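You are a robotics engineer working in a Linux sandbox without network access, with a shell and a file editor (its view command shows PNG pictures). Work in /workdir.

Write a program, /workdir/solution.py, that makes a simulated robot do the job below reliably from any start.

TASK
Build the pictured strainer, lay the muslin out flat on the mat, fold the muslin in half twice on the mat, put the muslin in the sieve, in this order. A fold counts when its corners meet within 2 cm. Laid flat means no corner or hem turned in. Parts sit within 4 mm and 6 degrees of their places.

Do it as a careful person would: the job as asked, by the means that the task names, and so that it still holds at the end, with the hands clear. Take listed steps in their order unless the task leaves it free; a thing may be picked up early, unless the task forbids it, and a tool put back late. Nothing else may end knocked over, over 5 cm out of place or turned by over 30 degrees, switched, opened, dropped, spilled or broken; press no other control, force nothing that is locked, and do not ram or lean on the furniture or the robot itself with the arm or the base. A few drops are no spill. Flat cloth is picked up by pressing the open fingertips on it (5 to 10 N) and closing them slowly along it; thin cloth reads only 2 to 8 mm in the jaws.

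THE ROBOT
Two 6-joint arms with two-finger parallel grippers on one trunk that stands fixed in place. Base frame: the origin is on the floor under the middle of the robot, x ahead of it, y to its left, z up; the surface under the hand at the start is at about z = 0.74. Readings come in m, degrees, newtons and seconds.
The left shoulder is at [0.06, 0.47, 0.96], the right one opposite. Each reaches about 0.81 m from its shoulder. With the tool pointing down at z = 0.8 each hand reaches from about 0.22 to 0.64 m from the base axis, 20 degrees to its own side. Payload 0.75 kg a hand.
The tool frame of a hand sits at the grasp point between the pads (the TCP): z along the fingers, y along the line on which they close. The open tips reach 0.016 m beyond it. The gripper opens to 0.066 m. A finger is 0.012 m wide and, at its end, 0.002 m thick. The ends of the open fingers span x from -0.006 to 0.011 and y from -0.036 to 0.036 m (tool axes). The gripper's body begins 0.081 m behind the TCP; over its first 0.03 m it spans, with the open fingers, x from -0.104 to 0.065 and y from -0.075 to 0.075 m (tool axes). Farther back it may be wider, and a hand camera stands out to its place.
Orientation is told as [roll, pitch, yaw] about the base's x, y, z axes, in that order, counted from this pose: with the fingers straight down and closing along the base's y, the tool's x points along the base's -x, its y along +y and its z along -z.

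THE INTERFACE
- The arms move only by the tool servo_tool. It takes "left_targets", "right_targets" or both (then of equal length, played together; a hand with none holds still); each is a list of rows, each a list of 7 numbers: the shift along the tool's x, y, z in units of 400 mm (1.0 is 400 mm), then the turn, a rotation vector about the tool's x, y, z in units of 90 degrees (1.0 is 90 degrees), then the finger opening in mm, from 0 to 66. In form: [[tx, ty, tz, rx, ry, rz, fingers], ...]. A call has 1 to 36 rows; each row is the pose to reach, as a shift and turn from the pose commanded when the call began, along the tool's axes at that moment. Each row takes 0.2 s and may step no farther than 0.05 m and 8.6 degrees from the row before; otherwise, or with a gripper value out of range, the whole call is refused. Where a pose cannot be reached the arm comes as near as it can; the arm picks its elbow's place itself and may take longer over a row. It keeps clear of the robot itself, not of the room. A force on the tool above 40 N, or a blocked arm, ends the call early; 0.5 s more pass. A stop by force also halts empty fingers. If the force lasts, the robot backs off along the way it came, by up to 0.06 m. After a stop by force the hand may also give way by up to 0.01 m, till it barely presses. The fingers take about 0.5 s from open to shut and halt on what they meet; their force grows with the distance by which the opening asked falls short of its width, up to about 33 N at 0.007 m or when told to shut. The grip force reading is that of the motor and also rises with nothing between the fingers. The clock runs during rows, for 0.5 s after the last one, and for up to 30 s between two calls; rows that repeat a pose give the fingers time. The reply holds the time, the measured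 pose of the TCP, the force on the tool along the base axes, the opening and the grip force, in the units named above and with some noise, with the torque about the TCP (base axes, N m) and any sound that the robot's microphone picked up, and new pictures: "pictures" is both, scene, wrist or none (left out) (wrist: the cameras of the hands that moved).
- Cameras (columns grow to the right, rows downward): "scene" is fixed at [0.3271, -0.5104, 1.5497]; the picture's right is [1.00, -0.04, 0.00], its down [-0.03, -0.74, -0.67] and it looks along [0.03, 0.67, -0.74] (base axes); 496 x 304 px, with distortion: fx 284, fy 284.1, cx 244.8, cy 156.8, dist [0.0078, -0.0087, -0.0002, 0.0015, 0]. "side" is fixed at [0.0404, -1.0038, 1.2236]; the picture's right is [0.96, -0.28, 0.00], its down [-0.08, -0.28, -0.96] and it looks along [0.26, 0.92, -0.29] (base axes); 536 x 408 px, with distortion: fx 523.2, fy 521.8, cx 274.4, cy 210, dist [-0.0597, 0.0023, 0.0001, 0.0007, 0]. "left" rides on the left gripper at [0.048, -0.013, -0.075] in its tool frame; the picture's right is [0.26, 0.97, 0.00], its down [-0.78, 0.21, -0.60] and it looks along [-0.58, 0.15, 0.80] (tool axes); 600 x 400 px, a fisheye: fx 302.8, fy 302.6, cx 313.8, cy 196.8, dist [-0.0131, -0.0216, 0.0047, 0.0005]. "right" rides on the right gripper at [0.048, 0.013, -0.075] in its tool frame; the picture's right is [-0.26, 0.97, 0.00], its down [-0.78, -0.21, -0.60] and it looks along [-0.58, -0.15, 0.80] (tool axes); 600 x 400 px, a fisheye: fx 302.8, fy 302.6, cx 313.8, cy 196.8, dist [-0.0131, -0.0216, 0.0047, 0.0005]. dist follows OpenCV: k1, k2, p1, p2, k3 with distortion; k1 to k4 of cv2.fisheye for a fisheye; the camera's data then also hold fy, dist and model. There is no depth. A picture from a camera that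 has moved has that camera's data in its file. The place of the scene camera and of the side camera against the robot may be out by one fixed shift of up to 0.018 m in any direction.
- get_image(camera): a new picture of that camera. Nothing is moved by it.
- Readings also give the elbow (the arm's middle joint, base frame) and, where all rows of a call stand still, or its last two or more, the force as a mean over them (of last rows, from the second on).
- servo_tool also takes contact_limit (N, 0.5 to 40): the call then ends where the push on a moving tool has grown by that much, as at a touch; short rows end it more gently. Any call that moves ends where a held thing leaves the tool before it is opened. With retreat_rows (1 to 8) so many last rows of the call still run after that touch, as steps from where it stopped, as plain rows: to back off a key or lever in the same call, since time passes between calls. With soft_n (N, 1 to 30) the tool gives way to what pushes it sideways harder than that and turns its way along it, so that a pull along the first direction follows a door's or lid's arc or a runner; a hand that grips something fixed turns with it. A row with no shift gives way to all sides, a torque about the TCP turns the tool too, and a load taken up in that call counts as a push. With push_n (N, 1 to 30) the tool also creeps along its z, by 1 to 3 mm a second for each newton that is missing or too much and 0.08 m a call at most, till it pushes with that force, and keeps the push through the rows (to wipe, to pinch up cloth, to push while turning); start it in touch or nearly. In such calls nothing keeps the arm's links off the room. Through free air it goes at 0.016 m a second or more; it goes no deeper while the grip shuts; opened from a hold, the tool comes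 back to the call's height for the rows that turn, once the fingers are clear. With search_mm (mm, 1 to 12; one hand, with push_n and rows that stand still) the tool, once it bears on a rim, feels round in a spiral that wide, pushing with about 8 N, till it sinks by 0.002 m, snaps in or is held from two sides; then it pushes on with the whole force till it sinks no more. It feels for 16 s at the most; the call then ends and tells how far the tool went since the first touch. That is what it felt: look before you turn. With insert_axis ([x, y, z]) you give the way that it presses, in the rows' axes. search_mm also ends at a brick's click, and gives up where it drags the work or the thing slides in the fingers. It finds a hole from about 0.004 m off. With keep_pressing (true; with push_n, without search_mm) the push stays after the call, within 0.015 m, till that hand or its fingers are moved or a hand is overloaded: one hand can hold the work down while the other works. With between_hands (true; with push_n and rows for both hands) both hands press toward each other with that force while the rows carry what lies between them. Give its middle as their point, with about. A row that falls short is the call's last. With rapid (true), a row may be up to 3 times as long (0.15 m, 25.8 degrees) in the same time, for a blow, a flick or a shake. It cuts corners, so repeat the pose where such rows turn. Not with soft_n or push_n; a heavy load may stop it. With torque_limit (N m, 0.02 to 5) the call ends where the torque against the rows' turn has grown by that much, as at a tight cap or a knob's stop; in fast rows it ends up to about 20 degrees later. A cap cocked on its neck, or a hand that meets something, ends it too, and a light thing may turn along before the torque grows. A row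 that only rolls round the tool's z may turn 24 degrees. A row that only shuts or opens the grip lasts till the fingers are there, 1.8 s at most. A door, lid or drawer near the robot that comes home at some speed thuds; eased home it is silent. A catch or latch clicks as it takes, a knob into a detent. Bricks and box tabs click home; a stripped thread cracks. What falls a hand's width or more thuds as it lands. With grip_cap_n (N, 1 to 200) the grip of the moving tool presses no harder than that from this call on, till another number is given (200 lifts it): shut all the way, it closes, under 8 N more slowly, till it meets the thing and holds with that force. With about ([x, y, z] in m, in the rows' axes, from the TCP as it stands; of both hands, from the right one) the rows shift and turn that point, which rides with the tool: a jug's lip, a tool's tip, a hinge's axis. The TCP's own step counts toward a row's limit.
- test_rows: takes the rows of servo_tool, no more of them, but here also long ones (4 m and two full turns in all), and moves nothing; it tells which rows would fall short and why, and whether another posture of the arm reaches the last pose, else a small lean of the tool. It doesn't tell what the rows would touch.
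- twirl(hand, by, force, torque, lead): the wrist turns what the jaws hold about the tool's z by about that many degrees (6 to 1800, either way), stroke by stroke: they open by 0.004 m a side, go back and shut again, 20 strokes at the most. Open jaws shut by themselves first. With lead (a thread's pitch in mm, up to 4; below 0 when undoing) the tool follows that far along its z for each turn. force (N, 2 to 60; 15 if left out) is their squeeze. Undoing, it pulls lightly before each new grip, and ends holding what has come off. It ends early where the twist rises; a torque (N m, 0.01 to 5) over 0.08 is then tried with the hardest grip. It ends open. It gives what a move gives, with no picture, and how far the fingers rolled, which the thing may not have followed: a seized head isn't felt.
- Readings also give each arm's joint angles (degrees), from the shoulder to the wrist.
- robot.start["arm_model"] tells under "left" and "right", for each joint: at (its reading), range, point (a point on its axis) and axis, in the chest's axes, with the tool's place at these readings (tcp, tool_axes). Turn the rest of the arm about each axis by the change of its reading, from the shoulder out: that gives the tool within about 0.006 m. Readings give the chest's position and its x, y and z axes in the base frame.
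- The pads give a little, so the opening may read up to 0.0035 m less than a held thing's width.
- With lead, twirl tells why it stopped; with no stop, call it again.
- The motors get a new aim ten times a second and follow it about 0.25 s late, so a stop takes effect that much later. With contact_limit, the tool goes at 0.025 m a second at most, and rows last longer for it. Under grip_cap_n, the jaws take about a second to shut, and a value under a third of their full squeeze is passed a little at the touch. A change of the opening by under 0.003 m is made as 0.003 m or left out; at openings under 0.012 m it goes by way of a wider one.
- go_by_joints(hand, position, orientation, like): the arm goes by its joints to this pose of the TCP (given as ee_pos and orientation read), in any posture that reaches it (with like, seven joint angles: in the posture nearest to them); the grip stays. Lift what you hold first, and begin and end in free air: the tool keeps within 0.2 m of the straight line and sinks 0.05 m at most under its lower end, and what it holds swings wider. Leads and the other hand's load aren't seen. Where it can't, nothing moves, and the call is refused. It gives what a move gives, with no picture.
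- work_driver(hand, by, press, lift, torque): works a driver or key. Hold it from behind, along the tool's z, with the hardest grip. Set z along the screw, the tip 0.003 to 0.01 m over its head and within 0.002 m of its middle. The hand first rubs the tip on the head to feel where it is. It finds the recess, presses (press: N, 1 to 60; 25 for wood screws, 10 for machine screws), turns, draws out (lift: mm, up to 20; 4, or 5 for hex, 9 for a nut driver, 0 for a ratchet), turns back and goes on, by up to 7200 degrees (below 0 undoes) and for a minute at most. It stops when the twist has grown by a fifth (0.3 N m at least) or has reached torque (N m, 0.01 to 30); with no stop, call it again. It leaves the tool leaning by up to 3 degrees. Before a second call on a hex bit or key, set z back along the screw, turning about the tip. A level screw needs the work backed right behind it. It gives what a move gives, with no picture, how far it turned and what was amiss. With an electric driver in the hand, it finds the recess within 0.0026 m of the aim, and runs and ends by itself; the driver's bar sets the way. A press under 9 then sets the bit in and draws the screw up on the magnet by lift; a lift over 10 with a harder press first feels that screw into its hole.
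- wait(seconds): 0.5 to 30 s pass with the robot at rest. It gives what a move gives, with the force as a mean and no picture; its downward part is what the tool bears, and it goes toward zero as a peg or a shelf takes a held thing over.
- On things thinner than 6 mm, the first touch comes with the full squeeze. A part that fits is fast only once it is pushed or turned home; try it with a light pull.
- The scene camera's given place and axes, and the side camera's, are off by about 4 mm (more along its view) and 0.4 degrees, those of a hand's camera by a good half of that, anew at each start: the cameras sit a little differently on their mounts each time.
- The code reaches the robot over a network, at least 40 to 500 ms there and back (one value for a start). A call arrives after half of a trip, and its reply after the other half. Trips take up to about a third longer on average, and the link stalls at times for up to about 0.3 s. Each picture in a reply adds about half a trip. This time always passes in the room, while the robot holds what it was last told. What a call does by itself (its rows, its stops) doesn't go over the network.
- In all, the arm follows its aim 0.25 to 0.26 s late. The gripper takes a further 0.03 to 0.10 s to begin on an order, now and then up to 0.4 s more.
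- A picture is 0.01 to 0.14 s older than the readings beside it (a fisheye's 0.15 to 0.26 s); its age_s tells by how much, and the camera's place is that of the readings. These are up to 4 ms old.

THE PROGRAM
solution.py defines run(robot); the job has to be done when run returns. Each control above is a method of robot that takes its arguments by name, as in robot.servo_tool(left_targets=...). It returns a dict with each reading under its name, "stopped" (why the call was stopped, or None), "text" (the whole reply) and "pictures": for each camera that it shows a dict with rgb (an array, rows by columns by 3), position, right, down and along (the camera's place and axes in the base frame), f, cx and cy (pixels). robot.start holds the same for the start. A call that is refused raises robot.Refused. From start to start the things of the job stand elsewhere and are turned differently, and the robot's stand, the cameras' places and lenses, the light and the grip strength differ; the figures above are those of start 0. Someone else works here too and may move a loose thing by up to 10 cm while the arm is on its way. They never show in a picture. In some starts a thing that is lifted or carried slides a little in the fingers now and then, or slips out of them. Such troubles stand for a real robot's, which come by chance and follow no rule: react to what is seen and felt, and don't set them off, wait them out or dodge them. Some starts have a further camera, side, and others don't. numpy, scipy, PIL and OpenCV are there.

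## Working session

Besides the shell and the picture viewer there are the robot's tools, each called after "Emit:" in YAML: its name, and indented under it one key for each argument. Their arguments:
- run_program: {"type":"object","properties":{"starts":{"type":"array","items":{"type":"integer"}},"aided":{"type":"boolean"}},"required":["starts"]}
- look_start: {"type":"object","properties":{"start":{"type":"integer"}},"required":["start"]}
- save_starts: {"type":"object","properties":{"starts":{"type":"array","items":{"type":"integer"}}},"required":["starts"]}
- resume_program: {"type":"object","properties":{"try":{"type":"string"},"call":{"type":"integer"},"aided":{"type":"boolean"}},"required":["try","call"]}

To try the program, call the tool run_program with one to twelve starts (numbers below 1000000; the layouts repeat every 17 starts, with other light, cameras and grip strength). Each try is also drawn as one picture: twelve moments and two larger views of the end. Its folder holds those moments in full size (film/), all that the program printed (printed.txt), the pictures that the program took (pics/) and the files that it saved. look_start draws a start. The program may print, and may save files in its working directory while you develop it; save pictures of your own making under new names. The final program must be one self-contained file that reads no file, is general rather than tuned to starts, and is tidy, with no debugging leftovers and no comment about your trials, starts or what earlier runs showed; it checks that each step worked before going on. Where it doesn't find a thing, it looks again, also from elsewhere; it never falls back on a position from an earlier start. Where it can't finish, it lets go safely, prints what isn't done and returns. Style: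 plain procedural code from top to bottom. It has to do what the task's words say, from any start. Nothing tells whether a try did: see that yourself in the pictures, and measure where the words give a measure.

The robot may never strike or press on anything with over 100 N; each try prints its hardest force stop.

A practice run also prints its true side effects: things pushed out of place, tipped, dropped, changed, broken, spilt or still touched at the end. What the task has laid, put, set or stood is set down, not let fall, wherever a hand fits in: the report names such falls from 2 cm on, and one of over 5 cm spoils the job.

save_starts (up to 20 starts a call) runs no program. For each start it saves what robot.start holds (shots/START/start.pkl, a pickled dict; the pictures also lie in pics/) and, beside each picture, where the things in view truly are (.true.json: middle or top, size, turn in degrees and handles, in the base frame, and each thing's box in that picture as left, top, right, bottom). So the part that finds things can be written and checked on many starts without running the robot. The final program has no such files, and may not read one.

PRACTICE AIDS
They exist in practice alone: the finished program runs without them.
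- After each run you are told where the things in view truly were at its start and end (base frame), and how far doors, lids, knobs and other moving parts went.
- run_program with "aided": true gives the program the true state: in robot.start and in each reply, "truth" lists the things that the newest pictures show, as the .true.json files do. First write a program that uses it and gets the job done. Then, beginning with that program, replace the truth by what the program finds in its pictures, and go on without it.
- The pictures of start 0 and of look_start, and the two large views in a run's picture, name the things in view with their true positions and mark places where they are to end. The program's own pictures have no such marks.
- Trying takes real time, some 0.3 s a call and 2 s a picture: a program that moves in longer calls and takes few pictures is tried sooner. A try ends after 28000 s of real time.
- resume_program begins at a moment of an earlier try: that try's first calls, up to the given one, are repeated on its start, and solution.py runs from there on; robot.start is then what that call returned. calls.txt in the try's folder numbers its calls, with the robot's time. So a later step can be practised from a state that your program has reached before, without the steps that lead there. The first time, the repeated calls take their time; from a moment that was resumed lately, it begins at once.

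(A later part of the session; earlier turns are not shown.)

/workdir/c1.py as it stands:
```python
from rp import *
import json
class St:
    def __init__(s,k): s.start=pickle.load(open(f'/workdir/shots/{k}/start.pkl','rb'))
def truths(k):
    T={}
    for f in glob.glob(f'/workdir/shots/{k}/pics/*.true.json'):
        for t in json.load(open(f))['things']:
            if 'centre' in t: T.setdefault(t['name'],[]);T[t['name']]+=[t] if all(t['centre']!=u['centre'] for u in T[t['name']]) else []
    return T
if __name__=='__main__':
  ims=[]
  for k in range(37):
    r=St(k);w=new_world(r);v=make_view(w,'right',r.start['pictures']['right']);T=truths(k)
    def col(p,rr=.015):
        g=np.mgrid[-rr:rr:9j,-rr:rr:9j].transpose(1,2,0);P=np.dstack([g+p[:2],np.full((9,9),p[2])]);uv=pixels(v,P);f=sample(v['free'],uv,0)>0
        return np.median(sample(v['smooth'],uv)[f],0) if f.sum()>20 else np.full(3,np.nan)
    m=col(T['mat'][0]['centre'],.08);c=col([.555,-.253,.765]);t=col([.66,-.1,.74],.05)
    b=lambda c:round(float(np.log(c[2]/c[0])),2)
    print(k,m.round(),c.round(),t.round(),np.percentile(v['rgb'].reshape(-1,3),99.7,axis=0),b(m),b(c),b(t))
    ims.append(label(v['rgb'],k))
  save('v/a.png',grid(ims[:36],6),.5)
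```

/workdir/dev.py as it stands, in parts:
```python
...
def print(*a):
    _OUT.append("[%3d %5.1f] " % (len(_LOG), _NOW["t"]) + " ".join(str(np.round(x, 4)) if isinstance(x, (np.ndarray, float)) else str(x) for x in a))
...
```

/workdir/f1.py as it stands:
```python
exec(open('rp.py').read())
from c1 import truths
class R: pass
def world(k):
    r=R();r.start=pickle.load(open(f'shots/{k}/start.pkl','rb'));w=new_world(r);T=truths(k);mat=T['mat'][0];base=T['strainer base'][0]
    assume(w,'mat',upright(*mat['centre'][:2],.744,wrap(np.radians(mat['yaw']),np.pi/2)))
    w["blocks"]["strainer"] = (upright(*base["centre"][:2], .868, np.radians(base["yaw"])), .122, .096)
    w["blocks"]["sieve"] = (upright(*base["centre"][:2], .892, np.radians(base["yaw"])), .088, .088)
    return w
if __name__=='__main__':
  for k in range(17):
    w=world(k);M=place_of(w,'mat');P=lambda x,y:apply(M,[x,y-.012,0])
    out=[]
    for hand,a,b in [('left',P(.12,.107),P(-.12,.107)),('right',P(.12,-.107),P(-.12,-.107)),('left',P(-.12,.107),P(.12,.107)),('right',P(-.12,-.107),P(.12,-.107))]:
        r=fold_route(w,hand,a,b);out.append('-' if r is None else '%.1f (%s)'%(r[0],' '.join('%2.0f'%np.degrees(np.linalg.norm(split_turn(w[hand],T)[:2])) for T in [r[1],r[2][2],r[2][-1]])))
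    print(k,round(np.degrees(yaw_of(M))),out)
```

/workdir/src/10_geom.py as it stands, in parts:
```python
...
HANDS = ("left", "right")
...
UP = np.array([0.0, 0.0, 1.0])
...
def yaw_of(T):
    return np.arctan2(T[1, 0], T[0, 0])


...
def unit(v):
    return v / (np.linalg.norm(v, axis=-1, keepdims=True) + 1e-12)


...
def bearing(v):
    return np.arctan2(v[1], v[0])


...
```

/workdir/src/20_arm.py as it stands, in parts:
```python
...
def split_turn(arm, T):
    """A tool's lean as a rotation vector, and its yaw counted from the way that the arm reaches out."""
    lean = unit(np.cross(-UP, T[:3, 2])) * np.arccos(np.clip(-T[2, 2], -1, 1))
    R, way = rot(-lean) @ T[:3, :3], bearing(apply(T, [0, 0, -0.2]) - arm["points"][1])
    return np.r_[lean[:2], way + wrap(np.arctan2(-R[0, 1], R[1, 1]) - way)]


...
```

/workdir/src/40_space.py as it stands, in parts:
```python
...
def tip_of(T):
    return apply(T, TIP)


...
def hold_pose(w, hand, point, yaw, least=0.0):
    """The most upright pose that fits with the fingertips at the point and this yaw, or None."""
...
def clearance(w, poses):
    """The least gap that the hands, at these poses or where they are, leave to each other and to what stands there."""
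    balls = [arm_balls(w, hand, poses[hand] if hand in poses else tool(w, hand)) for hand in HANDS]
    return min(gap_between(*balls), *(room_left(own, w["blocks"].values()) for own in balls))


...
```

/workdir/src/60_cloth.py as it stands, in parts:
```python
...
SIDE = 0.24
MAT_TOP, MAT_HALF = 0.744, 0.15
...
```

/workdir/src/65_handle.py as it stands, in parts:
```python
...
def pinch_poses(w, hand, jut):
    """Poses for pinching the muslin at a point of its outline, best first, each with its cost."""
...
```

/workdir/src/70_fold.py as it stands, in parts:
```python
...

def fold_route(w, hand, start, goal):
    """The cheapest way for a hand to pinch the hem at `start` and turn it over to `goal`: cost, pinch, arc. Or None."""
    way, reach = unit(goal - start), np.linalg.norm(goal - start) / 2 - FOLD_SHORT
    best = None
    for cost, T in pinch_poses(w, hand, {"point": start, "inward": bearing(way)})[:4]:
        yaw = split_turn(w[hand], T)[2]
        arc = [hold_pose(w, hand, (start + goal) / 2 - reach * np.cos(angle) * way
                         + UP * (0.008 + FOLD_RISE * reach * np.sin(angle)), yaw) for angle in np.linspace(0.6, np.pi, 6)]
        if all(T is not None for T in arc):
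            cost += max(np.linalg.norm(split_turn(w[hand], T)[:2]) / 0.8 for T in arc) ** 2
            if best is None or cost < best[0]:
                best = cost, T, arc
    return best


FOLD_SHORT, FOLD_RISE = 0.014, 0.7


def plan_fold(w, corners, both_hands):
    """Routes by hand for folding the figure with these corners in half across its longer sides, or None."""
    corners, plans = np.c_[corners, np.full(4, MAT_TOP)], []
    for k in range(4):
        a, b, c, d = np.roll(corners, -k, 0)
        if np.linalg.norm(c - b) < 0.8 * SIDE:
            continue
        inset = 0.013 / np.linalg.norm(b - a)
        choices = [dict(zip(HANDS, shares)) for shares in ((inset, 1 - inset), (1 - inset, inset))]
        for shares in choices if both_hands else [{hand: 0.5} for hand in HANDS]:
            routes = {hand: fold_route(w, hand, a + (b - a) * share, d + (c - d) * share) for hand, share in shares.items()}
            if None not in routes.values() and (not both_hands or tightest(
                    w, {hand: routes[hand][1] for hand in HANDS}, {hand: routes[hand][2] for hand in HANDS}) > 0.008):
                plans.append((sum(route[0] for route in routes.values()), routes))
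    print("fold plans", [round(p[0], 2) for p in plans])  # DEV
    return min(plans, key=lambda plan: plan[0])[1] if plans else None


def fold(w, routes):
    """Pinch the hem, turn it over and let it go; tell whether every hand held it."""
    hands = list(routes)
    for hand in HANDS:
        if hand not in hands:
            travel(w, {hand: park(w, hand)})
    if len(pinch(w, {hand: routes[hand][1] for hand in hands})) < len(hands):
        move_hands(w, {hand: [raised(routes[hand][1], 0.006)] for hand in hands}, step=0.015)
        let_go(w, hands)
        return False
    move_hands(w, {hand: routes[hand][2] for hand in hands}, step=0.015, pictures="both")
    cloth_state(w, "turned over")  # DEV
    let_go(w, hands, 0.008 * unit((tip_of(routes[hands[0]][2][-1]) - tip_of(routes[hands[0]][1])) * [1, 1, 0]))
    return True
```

```bash
cd /workdir && python3 - <<'E'
s=open('src/70_fold.py').read()
a=s.index('def fold_route');b=s.index('def fold(w')
s=s[:a]+'''FOLD_SHORT, FOLD_RISE = 0.014, 0.7


def fold_routes(w, hand, start, goal):
    """Ways for a hand to pinch the hem at `start` and turn it over to `goal`, each as its cost and its poses."""
    way, reach = unit(goal - start), np.linalg.norm(goal - start) / 2 - FOLD_SHORT
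    routes = []
    for cost, T in pinch_poses(w, hand, {"point": start, "inward": bearing(way)})[:8]:
        yaw = split_turn(w[hand], T)[2]
        arc = [hold_pose(w, hand, (start + goal) / 2 - reach * np.cos(angle) * way
                         + UP * (0.008 + FOLD_RISE * reach * np.sin(angle)), yaw) for angle in np.linspace(0.6, np.pi, 6)]
        if all(T is not None for T in arc):
            routes.append((cost + max(np.linalg.norm(split_turn(w[hand], T)[:2]) / 0.8 for T in arc) ** 2, [T] + arc))
    return routes


def plan_fold(w, corners, both_hands):
    """Each hand's poses for folding the figure with these corners in half across its longer sides, or None."""
    corners, plans = np.c_[corners, np.full(4, MAT_TOP)], []
    for k in range(4):
        a, b, c, d = np.roll(corners, -k, 0)
        if np.linalg.norm(c - b) < 0.8 * SIDE:
            continue
        if not both_hands:
            plans += [(cost, {hand: poses}) for hand in HANDS for cost, poses in fold_routes(w, hand, (a + b) / 2, (c + d) / 2)]
        elif abs(a[1] - b[1]) > 0.5 * SIDE:
            inset = 0.013 / np.linalg.norm(b - a)
            shares = (inset, 1 - inset) if a[1] > b[1] else (1 - inset, inset)
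            left, right = (fold_routes(w, hand, a + (b - a) * share, d + (c - d) * share) for hand, share in zip(HANDS, shares))
            plans += [(one[0] + other[0], {"left": one[1], "right": other[1]}) for one in left for other in right]
    for cost, routes in sorted(plans, key=lambda plan: plan[0]):
        if not both_hands or min(clearance(w, dict(zip(routes, poses))) for poses in zip(*routes.values())) > 0.008:
            print("fold plan", cost, [np.degrees(split_turn(w[h], routes[h][0])).round() for h in routes], [tip_of(routes[h][0]) for h in routes])  # DEV
            return routes
    return None


'''+s[b:]
s=s.replace("routes[hand][1]","routes[hand][0]").replace("routes[hand][2]","routes[hand][1:]").replace("tip_of(routes[hands[0]][2][-1]) - tip_of(routes[hands[0]][1])","tip_of(routes[hands[0]][-1]) - tip_of(routes[hands[0]][0])")
s=s.replace('''print("fold plan", cost, [np.degrees(split_turn(w[h], routes[h][0])).round() for h in routes], [tip_of(routes[h][0]) for h in routes])''','''print("fold plan", cost, *[(h, np.degrees(split_turn(w[h], routes[h][0])).round(), tip_of(routes[h][0])) for h in routes])''')
open('src/70_fold.py','w').write(s)
s=open('f1.py').read()
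s=s[:s.index("    out=[]")]+'''    print(k,round(np.degrees(yaw_of(M))),end=' ');r=plan_fold(w,np.array([P(.12,.12),P(-.12,.12),P(-.12,-.12),P(.12,-.12)])[:,:2],True)
    if r is None: print(None)
'''
open('f1.py','w').write(s)
E
python3 f1.py | sed 's/array//g' ; ./mk t5.py;  python3 fake.py 0 5; grep -E "quad|plan|Error|Trace" /tmp/fk/log.txt
```

```text
0 16 fold plan 1.1984142270834979 ('left', ([  0.,  -0., -74.]), ([0.4847, 0.1295, 0.745 ])) ('right', ([ 20.,   0., -89.]), ([ 0.5437, -0.0762,  0.7471]))
1 3 fold plan 0.934405276078737 ('left', ([  0.,  -0., -87.]), ([0.5049, 0.1494, 0.745 ])) ('right', ([ 20.,   1., -87.]), ([ 0.5161, -0.0643,  0.7471]))
2 -19 fold plan 1.1502912192402437 ('left', ([-20.,   1.,  86.]), ([0.5412, 0.1013, 0.7471])) ('right', ([ 0., -0., 71.]), ([ 0.4715, -0.101 ,  0.745 ]))
3 -7 fold plan 0.9308741203868536 ('left', ([-20.,   2.,  83.]), ([0.5448, 0.1094, 0.7471])) ('right', ([10., -1., 83.]), ([ 0.5187, -0.103 ,  0.746 ]))
4 -11 fold plan 0.7215248510772412 ('left', ([-10.,   2.,  79.]), ([0.5392, 0.124 , 0.746 ])) ('right', ([10., -2., 79.]), ([ 0.4983, -0.086 ,  0.746 ]))
5 13 fold plan 0.8095013009125847 ('left', ([  0.,  -0., -77.]), ([0.4779, 0.1274, 0.745 ])) ('right', ([ 19.,   4., -77.]), ([ 0.5261, -0.0811,  0.7471]))
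6 1 fold plan 0.7111652817077397 ('left', ([  0.,  -0., -89.]), ([0.5013, 0.1538, 0.745 ])) ('right', ([ 10.,   0., -89.]), ([ 0.5051, -0.0601,  0.746 ]))
7 2 fold plan 1.4625782760426735 ('left', ([  0.,  -0., -88.]), ([0.5226, 0.1796, 0.745 ])) ('right', ([  19.,   -4., -103.]), ([ 0.5301, -0.0342,  0.7471]))
8 7 fold plan 0.6471749815588892 ('left', ([  0.,  -0., -83.]), ([0.4746, 0.1582, 0.745 ])) ('right', ([ 10.,   1., -83.]), ([ 0.5007, -0.0542,  0.746 ]))
9 -7 fold plan 0.6768656115033457 ('left', ([ 0., -0., 83.]), ([0.5408, 0.1404, 0.745 ])) ('right', ([10., -1., 83.]), ([ 0.5147, -0.072 ,  0.746 ]))
10 -11 fold plan 0.6083101623952207 ('left', ([-10.,   2.,  79.]), ([0.5102, 0.092 , 0.746 ])) ('right', ([ 0., -0., 79.]), ([ 0.4693, -0.118 ,  0.745 ]))
11 2 fold plan 0.928384364456708 ('left', ([  0.,  -0., -88.]), ([0.5256, 0.1336, 0.745 ])) ('right', ([ 20.,   1., -88.]), ([ 0.5331, -0.0802,  0.7471]))
12 20 fold plan 1.0284432583147949 ('left', ([  0.,  -0., -70.]), ([0.3069, 0.113 , 0.745 ])) ('right', ([  0.,  -0., -70.]), ([ 0.3801, -0.0881,  0.745 ]))
13 -8 fold plan 0.6825695041514822 ('left', ([-10.,   1.,  82.]), ([0.5212, 0.1103, 0.746 ])) ('right', ([ 0., -0., 82.]), ([ 0.4914, -0.1016,  0.745 ]))
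14 21 fold plan 0.6235566755451497 ('left', ([  0.,  -0., -69.]), ([0.275 , 0.0777, 0.745 ])) ('right', ([  0.,  -0., -69.]), ([ 0.3517, -0.1221,  0.745 ]))
15 7 fold plan 0.8736161576358309 ('left', ([  0.,  -0., -83.]), ([0.5026, 0.1332, 0.745 ])) ('right', ([ 20.,   2., -83.]), ([ 0.5287, -0.0792,  0.7471]))
16 -7 fold plan 0.6702230257707814 ('left', ([-10.,   1.,  83.]), ([0.5498, 0.1324, 0.746 ])) ('right', ([10., -1., 83.]), ([ 0.5237, -0.08  ,  0.746 ]))
start 0
wall 6 cpu 6 [ 58 171.3] quad 0.0018 [0.1186 0.2373 0.1185 0.2368]
start 5
wall 6 cpu 6 [ 59 170.2] quad 0.0019 [0.1185 0.237  0.1186 0.237 ]
[  5  17.1] quad 0.0119 [0.1069 0.1333 0.0878 0.1169]
[ 16  50.0] quad 1.0 [0.2781 0.0963 0.2781 0.0963]
[ 16  50.0] plan 0.7733 False 0.1939 [-77.0394 -77.0394]
[ 38 105.9] quad 0.0021 [0.2366 0.2188 0.2286 0.2479]
[ 38 105.9] fold plan 0.5605 ('left', array([  0.,  -0., -88.]), array([0.5096, 0.1054, 0.745 ])) ('right', array([  0.,  -0., -85.]), array([ 0.4829, -0.0961,  0.745 ]))
[ 49 141.6] quad 0.0016 [0.2378 0.237  0.2377 0.2365]
[ 49 141.6] fold plan 0.2108 ('right', array([ 0., -0., 90.]), array([0.2914, 0.0017, 0.745 ]))
[ 59 170.2] quad 0.0019 [0.1185 0.237  0.1186 0.237 ]
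```

Emit:
run_program:
  starts: [0,1,2,3,4,5,6,7,8,9,10,11]
  aided: true

```text
start 0: the program ran to its end; ended at 278 s after 74 calls; force stops 0; side effects: none; picture: runs/010_start0/film.png
truly, at the start (base frame, m): strainer base middle [0.333, 0.348, 0.748], turned -89.0 degrees; drip dish middle [0.591, 0.543, 0.76], turned -85.0 degrees; catch can middle [0.506, 0.571, 0.774], turned -85.0 degrees; strainer post middle [0.512, 0.687, 0.81], turned -85.0 degrees; strainer post middle [0.516, 0.642, 0.81], turned -85.0 degrees; strainer post middle [0.571, 0.692, 0.81], turned -85.0 degrees; strainer post middle [0.575, 0.647, 0.81], turned -85.0 degrees; tin hopper middle [0.332, 0.662, 0.784], turned -89.0 degrees; sieve middle [0.544, 0.368, 0.757], turned -97.0 degrees; muslin middle [0.555, -0.253, 0.754], its own corners [[0.544, -0.183, 0.741], [0.49, -0.228, 0.741], [0.584, -0.291, 0.767], [0.629, -0.221, 0.741]], 22% lying open; mat top [0.409, 0.009, 0.744], turned -74.0 degrees; sieve top [0.544, 0.368, 0.744], turned -97.0 degrees; mat middle [0.409, 0.009, 0.742], turned -74.0 degrees; hopper board middle [0.332, 0.662, 0.772], turned -89.0 degrees; leg board middle [0.549, 0.605, 0.75], turned -85.0 degrees
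truly, at the end (base frame, m): strainer base middle [0.333, 0.348, 0.748], turned -89.0 degrees; drip dish middle [0.591, 0.543, 0.76], turned -85.0 degrees; catch can middle [0.506, 0.571, 0.774], turned -85.0 degrees; strainer post middle [0.512, 0.687, 0.81], turned -85.0 degrees; strainer post middle [0.516, 0.642, 0.81], turned -85.0 degrees; strainer post middle [0.571, 0.692, 0.81], turned -85.0 degrees; strainer post middle [0.575, 0.647, 0.81], turned -85.0 degrees; tin hopper middle [0.332, 0.662, 0.784], turned -89.0 degrees; sieve middle [0.544, 0.368, 0.757], turned -97.0 degrees; muslin middle [0.343, -0.028, 0.748], its own corners [[0.408, 0.109, 0.745], [0.25, 0.051, 0.745], [0.365, -0.127, 0.745], [0.453, -0.128, 0.749]], 64% lying open; mat top [0.409, 0.008, 0.744], turned -74.0 degrees; sieve top [0.544, 0.368, 0.744], turned -97.0 degrees; mat middle [0.409, 0.008, 0.742], turned -74.0 degrees; hopper board middle [0.332, 0.662, 0.772], turned -89.0 degrees
wall 1033 cpu 6 [ 74 277.2] quad 0.0144 [0.1667 0.2322 0.1558 0.2386]

start 1: the program ran to its end; ended at 265 s after 76 calls; force stops 1, the hardest at 40 N; side effects: none; picture: runs/010_start1/film.png
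truly, at the start (base frame, m): strainer base middle [0.338, 0.353, 0.748], turned -87.0 degrees; drip dish middle [0.583, 0.548, 0.76], turned -91.0 degrees; catch can middle [0.502, 0.585, 0.774], turned -91.0 degrees; strainer post middle [0.521, 0.7, 0.81], turned -91.0 degrees; strainer post middle [0.52, 0.655, 0.81], turned -91.0 degrees; strainer post middle [0.581, 0.699, 0.81], turned -91.0 degrees; strainer post middle [0.58, 0.654, 0.81], turned -91.0 degrees; tin hopper middle [0.335, 0.661, 0.784], turned -85.0 degrees; sieve middle [0.57, 0.355, 0.757], turned -97.0 degrees; muslin middle [0.555, -0.253, 0.754], its own corners [[0.544, -0.183, 0.741], [0.49, -0.228, 0.741], [0.584, -0.291, 0.767], [0.629, -0.221, 0.741]], 22% lying open; mat top [0.404, 0.049, 0.744], turned -87.0 degrees; sieve top [0.57, 0.355, 0.744], turned -97.0 degrees; mat middle [0.404, 0.049, 0.742], turned -87.0 degrees; hopper board middle [0.335, 0.661, 0.772], turned -85.0 degrees; leg board middle [0.549, 0.614, 0.75], turned -91.0 degrees
truly, at the end (base frame, m): strainer base middle [0.338, 0.353, 0.748], turned -87.0 degrees; drip dish middle [0.583, 0.548, 0.76], turned -91.0 degrees; catch can middle [0.502, 0.585, 0.774], turned -91.0 degrees; strainer post middle [0.521, 0.7, 0.81], turned -91.0 degrees; strainer post middle [0.52, 0.655, 0.81], turned -91.0 degrees; strainer post middle [0.581, 0.699, 0.81], turned -91.0 degrees; strainer post middle [0.58, 0.654, 0.81], turned -91.0 degrees; tin hopper middle [0.335, 0.661, 0.784], turned -85.0 degrees; sieve middle [0.57, 0.355, 0.757], turned -97.0 degrees; muslin middle [0.386, 0.039, 0.746], its own corners [[0.273, -0.086, 0.746], [0.511, -0.067, 0.745], [0.493, 0.169, 0.753], [0.278, 0.137, 0.755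]], 94% lying open; mat top [0.401, 0.048, 0.744], turned -88.0 degrees; sieve top [0.57, 0.355, 0.744], turned -97.0 degrees; mat middle [0.401, 0.048, 0.742], turned -88.0 degrees
wall 1019 cpu 6 [ 76 264.7] quad 0.0113 [0.2324 0.2456 0.2409 0.2455]

start 2: the program ran to its end; ended at 279 s after 80 calls; force stops 1, the hardest at 40 N; side effects: none; picture: runs/010_start2/film.png
truly, at the start (base frame, m): strainer base middle [0.298, 0.404, 0.748], turned -93.0 degrees; drip dish middle [0.596, 0.55, 0.76], turned -85.0 degrees; catch can middle [0.511, 0.578, 0.774], turned -85.0 degrees; strainer post middle [0.517, 0.694, 0.81], turned -85.0 degrees; strainer post middle [0.521, 0.649, 0.81], turned -85.0 degrees; strainer post middle [0.577, 0.699, 0.81], turned -85.0 degrees; strainer post middle [0.581, 0.654, 0.81], turned -85.0 degrees; tin hopper middle [0.342, 0.697, 0.784], turned -93.0 degrees; sieve middle [0.535, 0.376, 0.757], turned -98.0 degrees; muslin middle [0.555, -0.253, 0.754], its own corners [[0.544, -0.183, 0.741], [0.49, -0.228, 0.741], [0.584, -0.291, 0.767], [0.629, -0.221, 0.741]], 22% lying open; mat top [0.41, 0.046, 0.744], turned -109.0 degrees; sieve top [0.535, 0.376, 0.744], turned -98.0 degrees; mat middle [0.41, 0.046, 0.742], turned -109.0 degrees; hopper board middle [0.342, 0.697, 0.772], turned -93.0 degrees; yellow t-shirt middle [0.542, 0.881, 0.773], its own corners (two of the hem, then the upper outer ends) [[0.557, 0.925, 0.741], [0.562, 0.87, 0.741], [0.561, 0.782, 0.741], [0.491, 0.926, 0.741]], the middle of its top edge [0.54, 0.851, 0.797], 19% lying open
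truly, at the end (base frame, m): strainer base middle [0.298, 0.404, 0.748], turned -93.0 degrees; drip dish middle [0.596, 0.55, 0.76], turned -85.0 degrees; catch can middle [0.511, 0.578, 0.774], turned -85.0 degrees; strainer post middle [0.517, 0.694, 0.81], turned -85.0 degrees; strainer post middle [0.521, 0.649, 0.81], turned -85.0 degrees; strainer post middle [0.577, 0.699, 0.81], turned -85.0 degrees; strainer post middle [0.581, 0.654, 0.81], turned -85.0 degrees; tin hopper middle [0.342, 0.697, 0.784], turned -93.0 degrees; sieve middle [0.535, 0.376, 0.757], turned -98.0 degrees; muslin middle [0.392, 0.048, 0.746], its own corners [[0.536, 0.137, 0.745], [0.467, -0.076, 0.745], [0.249, -0.036, 0.749], [0.332, 0.165, 0.761]], 93% lying open; mat top [0.411, 0.051, 0.744], turned -108.0 degrees; sieve top [0.535, 0.376, 0.744], turned -98.0 degrees; mat middle [0.411, 0.051, 0.742], turned -108.0 degrees
wall 1275 cpu 6 [ 80 278.5] quad 0.0168 [0.2465 0.2383 0.237  0.2376]

start 3: the program ran to its end; ended at 272 s after 84 calls; force stops 0; side effects: none; picture: runs/010_start3/film.png
truly, at the start (base frame, m): strainer base middle [0.322, 0.379, 0.748], turned -101.0 degrees; drip dish middle [0.576, 0.545, 0.76], turned -90.0 degrees; catch can middle [0.494, 0.58, 0.774], turned -90.0 degrees; strainer post middle [0.51, 0.695, 0.81], turned -90.0 degrees; strainer post middle [0.51, 0.65, 0.81], turned -90.0 degrees; strainer post middle [0.57, 0.695, 0.81], turned -90.0 degrees; strainer post middle [0.57, 0.65, 0.81], turned -90.0 degrees; tin hopper middle [0.322, 0.697, 0.784], turned -91.0 degrees; sieve middle [0.553, 0.385, 0.757], turned -94.0 degrees; muslin middle [0.555, -0.253, 0.754], its own corners [[0.544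, -0.183, 0.741], [0.49, -0.228, 0.741], [0.584, -0.291, 0.767], [0.629, -0.221, 0.741]], 22% lying open; mat top [0.428, 0.028, 0.744], turned -97.0 degrees; sieve top [0.553, 0.385, 0.744], turned -94.0 degrees; mat middle [0.428, 0.028, 0.742], turned -97.0 degrees; hopper board middle [0.322, 0.697, 0.772], turned -91.0 degrees; leg board middle [0.54, 0.61, 0.75], turned -90.0 degrees
truly, at the end (base frame, m): strainer base middle [0.322, 0.379, 0.748], turned -101.0 degrees; drip dish middle [0.576, 0.545, 0.76], turned -90.0 degrees; catch can middle [0.494, 0.58, 0.774], turned -90.0 degrees; strainer post middle [0.51, 0.695, 0.81], turned -90.0 degrees; strainer post middle [0.51, 0.65, 0.81], turned -90.0 degrees; strainer post middle [0.57, 0.695, 0.81], turned -90.0 degrees; strainer post middle [0.57, 0.65, 0.81], turned -90.0 degrees; tin hopper middle [0.322, 0.697, 0.784], turned -91.0 degrees; sieve middle [0.553, 0.385, 0.757], turned -94.0 degrees; muslin middle [0.394, 0.04, 0.747], its own corners [[0.51, 0.161, 0.752], [0.322, 0.115, 0.745], [0.313, -0.057, 0.759], [0.495, -0.054, 0.744]], 81% lying open; mat top [0.427, 0.028, 0.744], turned -97.0 degrees; sieve top [0.553, 0.385, 0.744], turned -94.0 degrees; mat middle [0.427, 0.028, 0.742], turned -97.0 degrees
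wall 1116 cpu 6 [ 84 272.2] quad 0.0183 [0.2444 0.2105 0.2402 0.2003]

start 4: the program ran to its end; ended at 237 s after 74 calls; force stops 0; side effects: none; picture: runs/010_start4/film.png
truly, at the start (base frame, m): strainer base middle [0.309, 0.37, 0.748], turned -89.0 degrees; drip dish middle [0.579, 0.554, 0.76], turned -90.0 degrees; catch can middle [0.497, 0.589, 0.774], turned -90.0 degrees; strainer post middle [0.513, 0.704, 0.81], turned -90.0 degrees; strainer post middle [0.513, 0.659, 0.81], turned -90.0 degrees; strainer post middle [0.573, 0.704, 0.81], turned -90.0 degrees; strainer post middle [0.573, 0.659, 0.81], turned -90.0 degrees; tin hopper middle [0.344, 0.689, 0.784], turned -92.0 degrees; sieve middle [0.535, 0.37, 0.757], turned -85.0 degrees; muslin middle [0.555, -0.253, 0.754], its own corners [[0.544, -0.183, 0.741], [0.49, -0.228, 0.741], [0.584, -0.291, 0.767], [0.629, -0.221, 0.741]], 22% lying open; mat top [0.417, 0.051, 0.744], turned -101.0 degrees; sieve top [0.535, 0.37, 0.744], turned -85.0 degrees; mat middle [0.417, 0.051, 0.742], turned -101.0 degrees; leg board middle [0.543, 0.619, 0.75], turned -90.0 degrees; hopper board middle [0.344, 0.689, 0.772], turned -92.0 degrees
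truly, at the end (base frame, m): strainer base middle [0.309, 0.37, 0.748], turned -89.0 degrees; drip dish middle [0.579, 0.554, 0.76], turned -90.0 degrees; catch can middle [0.497, 0.589, 0.774], turned -90.0 degrees; strainer post middle [0.513, 0.704, 0.81], turned -90.0 degrees; strainer post middle [0.513, 0.659, 0.81], turned -90.0 degrees; strainer post middle [0.573, 0.704, 0.81], turned -90.0 degrees; strainer post middle [0.573, 0.659, 0.81], turned -90.0 degrees; tin hopper middle [0.344, 0.689, 0.784], turned -92.0 degrees; sieve middle [0.535, 0.37, 0.757], turned -85.0 degrees; muslin middle [0.398, 0.063, 0.746], its own corners [[0.274, -0.053, 0.748], [0.507, -0.058, 0.751], [0.523, 0.178, 0.749], [0.299, 0.168, 0.755]], 96% lying open; mat top [0.417, 0.051, 0.744], turned -100.0 degrees; sieve top [0.535, 0.37, 0.744], turned -85.0 degrees; mat middle [0.417, 0.051, 0.742], turned -100.0 degrees
wall 937 cpu 5 [ 74 236.8] quad 0.0159 [0.2364 0.2448 0.2455 0.2396]

start 5: the program ran to its end; ended at 339 s after 92 calls; force stops 0; side effects: none; picture: runs/010_start5/film.png
truly, at the start (base frame, m): strainer base middle [0.332, 0.385, 0.748], turned -89.0 degrees; drip dish middle [0.584, 0.542, 0.76], turned -94.0 degrees; catch can middle [0.504, 0.583, 0.774], turned -94.0 degrees; strainer post middle [0.528, 0.697, 0.81], turned -94.0 degrees; strainer post middle [0.525, 0.652, 0.81], turned -94.0 degrees; strainer post middle [0.588, 0.692, 0.81], turned -94.0 degrees; strainer post middle [0.585, 0.647, 0.81], turned -94.0 degrees; tin hopper middle [0.314, 0.655, 0.784], turned -90.0 degrees; sieve middle [0.532, 0.363, 0.757], turned -87.0 degrees; muslin middle [0.555, -0.253, 0.754], its own corners [[0.544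, -0.183, 0.741], [0.49, -0.228, 0.741], [0.584, -0.291, 0.767], [0.629, -0.221, 0.741]], 22% lying open; mat top [0.396, 0.011, 0.744], turned -77.0 degrees; sieve top [0.532, 0.363, 0.744], turned -87.0 degrees; mat middle [0.396, 0.011, 0.742], turned -77.0 degrees; hopper board middle [0.314, 0.655, 0.772], turned -90.0 degrees; yellow t-shirt middle [0.542, 0.881, 0.773], its own corners (two of the hem, then the upper outer ends) [[0.557, 0.925, 0.741], [0.562, 0.87, 0.741], [0.561, 0.782, 0.741], [0.491, 0.926, 0.741]], the middle of its top edge [0.54, 0.851, 0.797], 19% lying open
truly, at the end (base frame, m): strainer base middle [0.332, 0.385, 0.748], turned -89.0 degrees; drip dish middle [0.584, 0.542, 0.76], turned -94.0 degrees; catch can middle [0.504, 0.583, 0.774], turned -94.0 degrees; strainer post middle [0.528, 0.697, 0.81], turned -94.0 degrees; strainer post middle [0.525, 0.652, 0.81], turned -94.0 degrees; strainer post middle [0.588, 0.692, 0.81], turned -94.0 degrees; strainer post middle [0.585, 0.647, 0.81], turned -94.0 degrees; tin hopper middle [0.314, 0.655, 0.784], turned -90.0 degrees; sieve middle [0.532, 0.363, 0.757], turned -87.0 degrees; muslin middle [0.358, -0.015, 0.75], its own corners [[0.255, 0.095, 0.748], [0.326, -0.096, 0.758], [0.497, -0.091, 0.75], [0.421, -0.03, 0.744]], 56% lying open; mat top [0.395, 0.01, 0.744], turned -77.0 degrees; sieve top [0.532, 0.363, 0.744], turned -87.0 degrees; mat middle [0.395, 0.01, 0.742], turned -77.0 degrees
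wall 1537 cpu 8 [ 92 338.9] quad 0.0453 [0.1995 0.2019 0.2008 0.1262]

start 6: the program ran to its end; ended at 340 s after 94 calls; force stops 1, the hardest at 47 N; side effects: none; picture: runs/010_start6/film.png
truly, at the start (base frame, m): strainer base middle [0.317, 0.357, 0.748], turned -92.0 degrees; drip dish middle [0.571, 0.547, 0.76], turned -94.0 degrees; catch can middle [0.492, 0.589, 0.774], turned -94.0 degrees; strainer post middle [0.517, 0.702, 0.81], turned -94.0 degrees; strainer post middle [0.513, 0.657, 0.81], turned -94.0 degrees; strainer post middle [0.577, 0.697, 0.81], turned -94.0 degrees; strainer post middle [0.573, 0.653, 0.81], turned -94.0 degrees; tin hopper middle [0.335, 0.638, 0.784], turned -90.0 degrees; sieve middle [0.534, 0.366, 0.757], turned -75.0 degrees; muslin middle [0.555, -0.253, 0.754], its own corners [[0.544, -0.183, 0.741], [0.49, -0.228, 0.741], [0.584, -0.291, 0.767], [0.629, -0.221, 0.741]], 22% lying open; mat top [0.397, 0.057, 0.744], turned -89.0 degrees; sieve top [0.534, 0.366, 0.744], turned -75.0 degrees; mat middle [0.397, 0.057, 0.742], turned -89.0 degrees; hopper board middle [0.335, 0.638, 0.772], turned -90.0 degrees; leg board middle [0.54, 0.615, 0.75], turned -94.0 degrees
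truly, at the end (base frame, m): strainer base middle [0.317, 0.357, 0.748], turned -92.0 degrees; drip dish middle [0.571, 0.547, 0.76], turned -94.0 degrees; catch can middle [0.492, 0.589, 0.774], turned -94.0 degrees; strainer post middle [0.517, 0.702, 0.81], turned -94.0 degrees; strainer post middle [0.513, 0.657, 0.81], turned -94.0 degrees; strainer post middle [0.577, 0.697, 0.81], turned -94.0 degrees; strainer post middle [0.573, 0.653, 0.81], turned -94.0 degrees; tin hopper middle [0.335, 0.638, 0.784], turned -90.0 degrees; sieve middle [0.534, 0.366, 0.757], turned -75.0 degrees; muslin middle [0.321, 0.113, 0.75], its own corners [[0.387, 0.222, 0.741], [0.247, 0.156, 0.766], [0.241, -0.022, 0.745], [0.443, 0.055, 0.744]], 69% lying open; mat top [0.398, 0.059, 0.744], turned -89.0 degrees; sieve top [0.534, 0.366, 0.744], turned -75.0 degrees; mat middle [0.398, 0.059, 0.742], turned -89.0 degrees; hopper board middle [0.335, 0.638, 0.772], turned -90.0 degrees
wall 1448 cpu 10 [ 94 339.7] quad 0.0126 [0.1813 0.1984 0.2421 0.2042]

start 7: the program ran to its end; ended at 36 s after 11 calls; force stops 0; side effects: muslin is still touched; picture: runs/010_start7/film.png
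truly, at the start (base frame, m): strainer base middle [0.304, 0.397, 0.748], turned -94.0 degrees; drip dish middle [0.576, 0.545, 0.76], turned -90.0 degrees; catch can middle [0.494, 0.58, 0.774], turned -90.0 degrees; strainer post middle [0.51, 0.695, 0.81], turned -90.0 degrees; strainer post middle [0.51, 0.65, 0.81], turned -90.0 degrees; strainer post middle [0.57, 0.695, 0.81], turned -90.0 degrees; strainer post middle [0.57, 0.65, 0.81], turned -90.0 degrees; tin hopper middle [0.308, 0.692, 0.784], turned -86.0 degrees; sieve middle [0.514, 0.369, 0.757], turned -96.0 degrees; muslin middle [0.555, -0.253, 0.754], its own corners [[0.544, -0.183, 0.741], [0.49, -0.228, 0.741], [0.584, -0.291, 0.767], [0.629, -0.221, 0.741]], 22% lying open; mat top [0.42, 0.081, 0.744], turned -88.0 degrees; sieve top [0.514, 0.369, 0.744], turned -96.0 degrees; mat middle [0.42, 0.081, 0.742], turned -88.0 degrees; hopper board middle [0.308, 0.692, 0.772], turned -86.0 degrees; leg board middle [0.54, 0.61, 0.75], turned -90.0 degrees
truly, at the end (base frame, m): strainer base middle [0.304, 0.397, 0.748], turned -94.0 degrees; drip dish middle [0.576, 0.545, 0.76], turned -90.0 degrees; catch can middle [0.494, 0.58, 0.774], turned -90.0 degrees; strainer post middle [0.51, 0.695, 0.81], turned -90.0 degrees; strainer post middle [0.51, 0.65, 0.81], turned -90.0 degrees; strainer post middle [0.57, 0.695, 0.81], turned -90.0 degrees; strainer post middle [0.57, 0.65, 0.81], turned -90.0 degrees; tin hopper middle [0.308, 0.692, 0.784], turned -86.0 degrees; sieve middle [0.514, 0.369, 0.757], turned -96.0 degrees; muslin middle [0.555, -0.243, 0.755], its own corners [[0.554, -0.198, 0.749], [0.493, -0.206, 0.741], [0.611, -0.277, 0.752], [0.637, -0.212, 0.743]],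 21% lying open; mat top [0.42, 0.081, 0.744], turned -88.0 degrees; sieve top [0.514, 0.369, 0.744], turned -96.0 degrees; mat middle [0.42, 0.081, 0.742], turned -88.0 degrees
p.linalg.norm(B[:3, 3] - A[:3, 3]) / step, turn_between(w[hand], A, B) / min(0.125, step * 6))
                for hand, (A, B) in ends.items())
  File "solution.py", line 247, in <genexpr>
    count = max(max(np.linalg.norm(B[:3, 3] - A[:3, 3]) / step, turn_between(w[hand], A, B) / min(0.125, step * 6))
                                   ~^^^^^^^
TypeError: 'NoneType' object is not subscriptable

wall 128 cpu 1 ep, turn_between(w[hand], A, B) / min(0.125, step * 6))
                                   ~^^^^^^^
TypeError: 'NoneType' object is not subscriptable

start 8: the program ran to its end; ended at 341 s after 97 calls; force stops 0; side effects: none; picture: runs/010_start8/film.png
truly, at the start (base frame, m): strainer base middle [0.311, 0.392, 0.748], turned -99.0 degrees; drip dish middle [0.596, 0.557, 0.76], turned -85.0 degrees; catch can middle [0.511, 0.585, 0.774], turned -85.0 degrees; strainer post middle [0.518, 0.701, 0.81], turned -85.0 degrees; strainer post middle [0.522, 0.656, 0.81], turned -85.0 degrees; strainer post middle [0.578, 0.706, 0.81], turned -85.0 degrees; strainer post middle [0.582, 0.661, 0.81], turned -85.0 degrees; tin hopper middle [0.318, 0.679, 0.784], turned -96.0 degrees; sieve middle [0.545, 0.365, 0.757], turned -104.0 degrees; muslin middle [0.555, -0.253, 0.754], its own corners [[0.544, -0.183, 0.741], [0.49, -0.228, 0.741], [0.584, -0.291, 0.767], [0.629, -0.221, 0.741]], 22% lying open; mat top [0.381, 0.051, 0.744], turned -83.0 degrees; sieve top [0.545, 0.365, 0.744], turned -104.0 degrees; mat middle [0.381, 0.051, 0.742], turned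 -83.0 degrees; hopper board middle [0.318, 0.679, 0.772], turned -96.0 degrees; yellow t-shirt middle [0.542, 0.881, 0.773], its own corners (two of the hem, then the upper outer ends) [[0.557, 0.925, 0.741], [0.562, 0.87, 0.741], [0.561, 0.782, 0.741], [0.491, 0.926, 0.741]], the middle of its top edge [0.54, 0.851, 0.797], 19% lying open
truly, at the end (base frame, m): strainer base middle [0.311, 0.392, 0.748], turned -99.0 degrees; drip dish middle [0.596, 0.557, 0.76], turned -85.0 degrees; catch can middle [0.511, 0.585, 0.774], turned -85.0 degrees; strainer post middle [0.518, 0.701, 0.81], turned -85.0 degrees; strainer post middle [0.522, 0.656, 0.81], turned -85.0 degrees; strainer post middle [0.578, 0.706, 0.81], turned -85.0 degrees; strainer post middle [0.582, 0.661, 0.81], turned -85.0 degrees; tin hopper middle [0.318, 0.679, 0.784], turned -96.0 degrees; sieve middle [0.545, 0.365, 0.757], turned -104.0 degrees; muslin middle [0.312, 0.001, 0.753], its own corners [[0.272, -0.087, 0.746], [0.277, -0.053, 0.757], [0.305, -0.072, 0.757], [0.256, 0.064, 0.771]], 28% lying open; mat top [0.381, 0.051, 0.744], turned -83.0 degrees; sieve top [0.545, 0.365, 0.744], turned -104.0 degrees; mat middle [0.381, 0.051, 0.742], turned -83.0 degrees
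wall 1413 cpu 8 [ 97 340.7] quad 0.0105 [0.1328 0.1796 0.1222 0.1026]

start 9: the program ran to its end; ended at 239 s after 74 calls; force stops 2, the hardest at 43 N; side effects: none; picture: runs/010_start9/film.png
truly, at the start (base frame, m): strainer base middle [0.334, 0.371, 0.748], turned -91.0 degrees; drip dish middle [0.575, 0.546, 0.76], turned -89.0 degrees; catch can middle [0.492, 0.58, 0.774], turned -89.0 degrees; strainer post middle [0.507, 0.695, 0.81], turned -89.0 degrees; strainer post middle [0.507, 0.65, 0.81], turned -89.0 degrees; strainer post middle [0.567, 0.696, 0.81], turned -89.0 degrees; strainer post middle [0.567, 0.651, 0.81], turned -89.0 degrees; tin hopper middle [0.324, 0.645, 0.784], turned -79.0 degrees; sieve middle [0.54, 0.351, 0.757], turned -93.0 degrees; muslin middle [0.555, -0.253, 0.754], its own corners [[0.544, -0.183, 0.741], [0.49, -0.228, 0.741], [0.584, -0.291, 0.767], [0.629, -0.221, 0.741]], 22% lying open; mat top [0.424, 0.059, 0.744], turned -97.0 degrees; sieve top [0.54, 0.351, 0.744], turned -93.0 degrees; mat middle [0.424, 0.059, 0.742], turned -97.0 degrees; hopper board middle [0.324, 0.645, 0.772], turned -79.0 degrees; yellow t-shirt middle [0.542, 0.881, 0.773], its own corners (two of the hem, then the upper outer ends) [[0.557, 0.925, 0.741], [0.562, 0.87, 0.741], [0.561, 0.782, 0.741], [0.491, 0.926, 0.741]], the middle of its top edge [0.54, 0.851, 0.797], 19% lying open
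truly, at the end (base frame, m): strainer base middle [0.334, 0.371, 0.748], turned -91.0 degrees; drip dish middle [0.575, 0.546, 0.76], turned -89.0 degrees; catch can middle [0.492, 0.58, 0.774], turned -89.0 degrees; strainer post middle [0.507, 0.695, 0.81], turned -89.0 degrees; strainer post middle [0.507, 0.65, 0.81], turned -89.0 degrees; strainer post middle [0.567, 0.696, 0.81], turned -89.0 degrees; strainer post middle [0.567, 0.651, 0.81], turned -89.0 degrees; tin hopper middle [0.324, 0.645, 0.784], turned -79.0 degrees; sieve middle [0.54, 0.351, 0.757], turned -93.0 degrees; muslin middle [0.405, 0.052, 0.745], its own corners [[0.523, -0.069, 0.745], [0.291, -0.056, 0.753], [0.297, 0.156, 0.758], [0.508, 0.156, 0.757]], 95% lying open; mat top [0.425, 0.061, 0.744], turned -94.0 degrees; sieve top [0.54, 0.351, 0.744], turned -93.0 degrees; mat middle [0.425, 0.061, 0.742], turned -94.0 degrees
wall 1003 cpu 5 [ 74 239.2] quad 0.0131 [0.2422 0.241  0.2461 0.2421]

start 10: the program ran to its end; ended at 211 s after 65 calls; force stops 1, the hardest at 50 N; side effects: folding mat is still touched; muslin is still touched; picture: runs/010_start10/film.png
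truly, at the start (base frame, m): strainer base middle [0.316, 0.353, 0.748], turned -96.0 degrees; drip dish middle [0.576, 0.545, 0.76], turned -90.0 degrees; catch can middle [0.494, 0.58, 0.774], turned -90.0 degrees; strainer post middle [0.51, 0.695, 0.81], turned -90.0 degrees; strainer post middle [0.51, 0.65, 0.81], turned -90.0 degrees; strainer post middle [0.57, 0.695, 0.81], turned -90.0 degrees; strainer post middle [0.57, 0.65, 0.81], turned -90.0 degrees; tin hopper middle [0.343, 0.636, 0.784], turned -88.0 degrees; sieve middle [0.588, 0.359, 0.757], turned -87.0 degrees; muslin middle [0.555, -0.253, 0.754], its own corners [[0.544, -0.183, 0.741], [0.49, -0.228, 0.741], [0.584, -0.291, 0.767], [0.629, -0.221, 0.741]], 22% lying open; mat top [0.388, 0.019, 0.744], turned -101.0 degrees; sieve top [0.588, 0.359, 0.744], turned -87.0 degrees; mat middle [0.388, 0.019, 0.742], turned -101.0 degrees; hopper board middle [0.343, 0.636, 0.772], turned -88.0 degrees; leg board middle [0.54, 0.61, 0.75], turned -90.0 degrees
truly, at the end (base frame, m): strainer base middle [0.316, 0.353, 0.748], turned -96.0 degrees; drip dish middle [0.576, 0.545, 0.76], turned -90.0 degrees; catch can middle [0.494, 0.58, 0.774], turned -90.0 degrees; strainer post middle [0.51, 0.695, 0.81], turned -90.0 degrees; strainer post middle [0.51, 0.65, 0.81], turned -90.0 degrees; strainer post middle [0.57, 0.695, 0.81], turned -90.0 degrees; strainer post middle [0.57, 0.65, 0.81], turned -90.0 degrees; tin hopper middle [0.343, 0.636, 0.784], turned -88.0 degrees; sieve middle [0.588, 0.359, 0.757], turned -87.0 degrees; muslin middle [0.357, 0.035, 0.75], its own corners [[0.412, 0.036, 0.746], [0.442, -0.072, 0.767], [0.287, -0.068, 0.755], [0.32, 0.13, 0.752]], 47%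 lying open; mat top [0.396, 0.019, 0.744], turned -101.0 degrees; sieve top [0.588, 0.359, 0.744], turned -87.0 degrees; mat middle [0.396, 0.019, 0.742], turned -101.0 degrees
ine 1222, in run
    cloth = look_at_cloth(w, target); cloth_state(w, "seen %.2f" % cloth["share"]); jutting_points = informed
  File "solution.py", line 964, in look_at_cloth
    new = watch(w, poses)
  File "solution.py", line 737, in watch
    return [make_view(w, hand, w["reply"]["pictures"][hand]) for hand in poses]
                               ~~~~~~~~~~~~~~~~~~~~~~^^^^^^
KeyError: 'left'

wall 993 cpu 6 urn [make_view(w, hand, w["reply"]["pictures"][hand]) for hand in poses]
                               ~~~~~~~~~~~~~~~~~~~~~~^^^^^^
KeyError: 'left'

start 11: the program ran to its end; ended at 272 s after 81 calls; force stops 0; side effects: none; picture: runs/010_start11/film.png
truly, at the start (base frame, m): strainer base middle [0.317, 0.344, 0.748], turned -87.0 degrees; drip dish middle [0.597, 0.551, 0.76], turned -85.0 degrees; catch can middle [0.512, 0.578, 0.774], turned -85.0 degrees; strainer post middle [0.517, 0.694, 0.81], turned -85.0 degrees; strainer post middle [0.521, 0.649, 0.81], turned -85.0 degrees; strainer post middle [0.577, 0.7, 0.81], turned -85.0 degrees; strainer post middle [0.581, 0.655, 0.81], turned -85.0 degrees; tin hopper middle [0.341, 0.636, 0.784], turned -94.0 degrees; sieve middle [0.539, 0.364, 0.757], turned -79.0 degrees; muslin middle [0.555, -0.253, 0.754], its own corners [[0.544, -0.183, 0.741], [0.49, -0.228, 0.741], [0.584, -0.291, 0.767], [0.629, -0.221, 0.741]], 22% lying open; mat top [0.423, 0.035, 0.744], turned -88.0 degrees; sieve top [0.539, 0.364, 0.744], turned -79.0 degrees; mat middle [0.423, 0.035, 0.742], turned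 -88.0 degrees; hopper board middle [0.341, 0.636, 0.772], turned -94.0 degrees; yellow t-shirt middle [0.542, 0.881, 0.773], its own corners (two of the hem, then the upper outer ends) [[0.557, 0.925, 0.741], [0.561, 0.87, 0.741], [0.561, 0.782, 0.741], [0.49, 0.926, 0.741]], the middle of its top edge [0.54, 0.851, 0.797], 19% lying open
truly, at the end (base frame, m): strainer base middle [0.317, 0.344, 0.748], turned -87.0 degrees; drip dish middle [0.597, 0.551, 0.76], turned -85.0 degrees; catch can middle [0.512, 0.578, 0.774], turned -85.0 degrees; strainer post middle [0.517, 0.694, 0.81], turned -85.0 degrees; strainer post middle [0.521, 0.649, 0.81], turned -85.0 degrees; strainer post middle [0.577, 0.7, 0.81], turned -85.0 degrees; strainer post middle [0.581, 0.655, 0.81], turned -85.0 degrees; tin hopper middle [0.341, 0.636, 0.784], turned -94.0 degrees; sieve middle [0.539, 0.364, 0.757], turned -79.0 degrees; muslin middle [0.371, 0.016, 0.754], its own corners [[0.319, -0.111, 0.761], [0.42, 0.084, 0.745], [0.401, 0.139, 0.768], [0.438, -0.063, 0.746]], 37% lying open; mat top [0.424, 0.037, 0.744], turned -88.0 degrees; sieve top [0.539, 0.364, 0.744], turned -79.0 degrees; mat middle [0.424, 0.037, 0.742], turned -88.0 degrees
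wall 1215 cpu 7 [ 81 272.2] quad 0.0184 [0.2533 0.1274 0.1851 0.0744]
```

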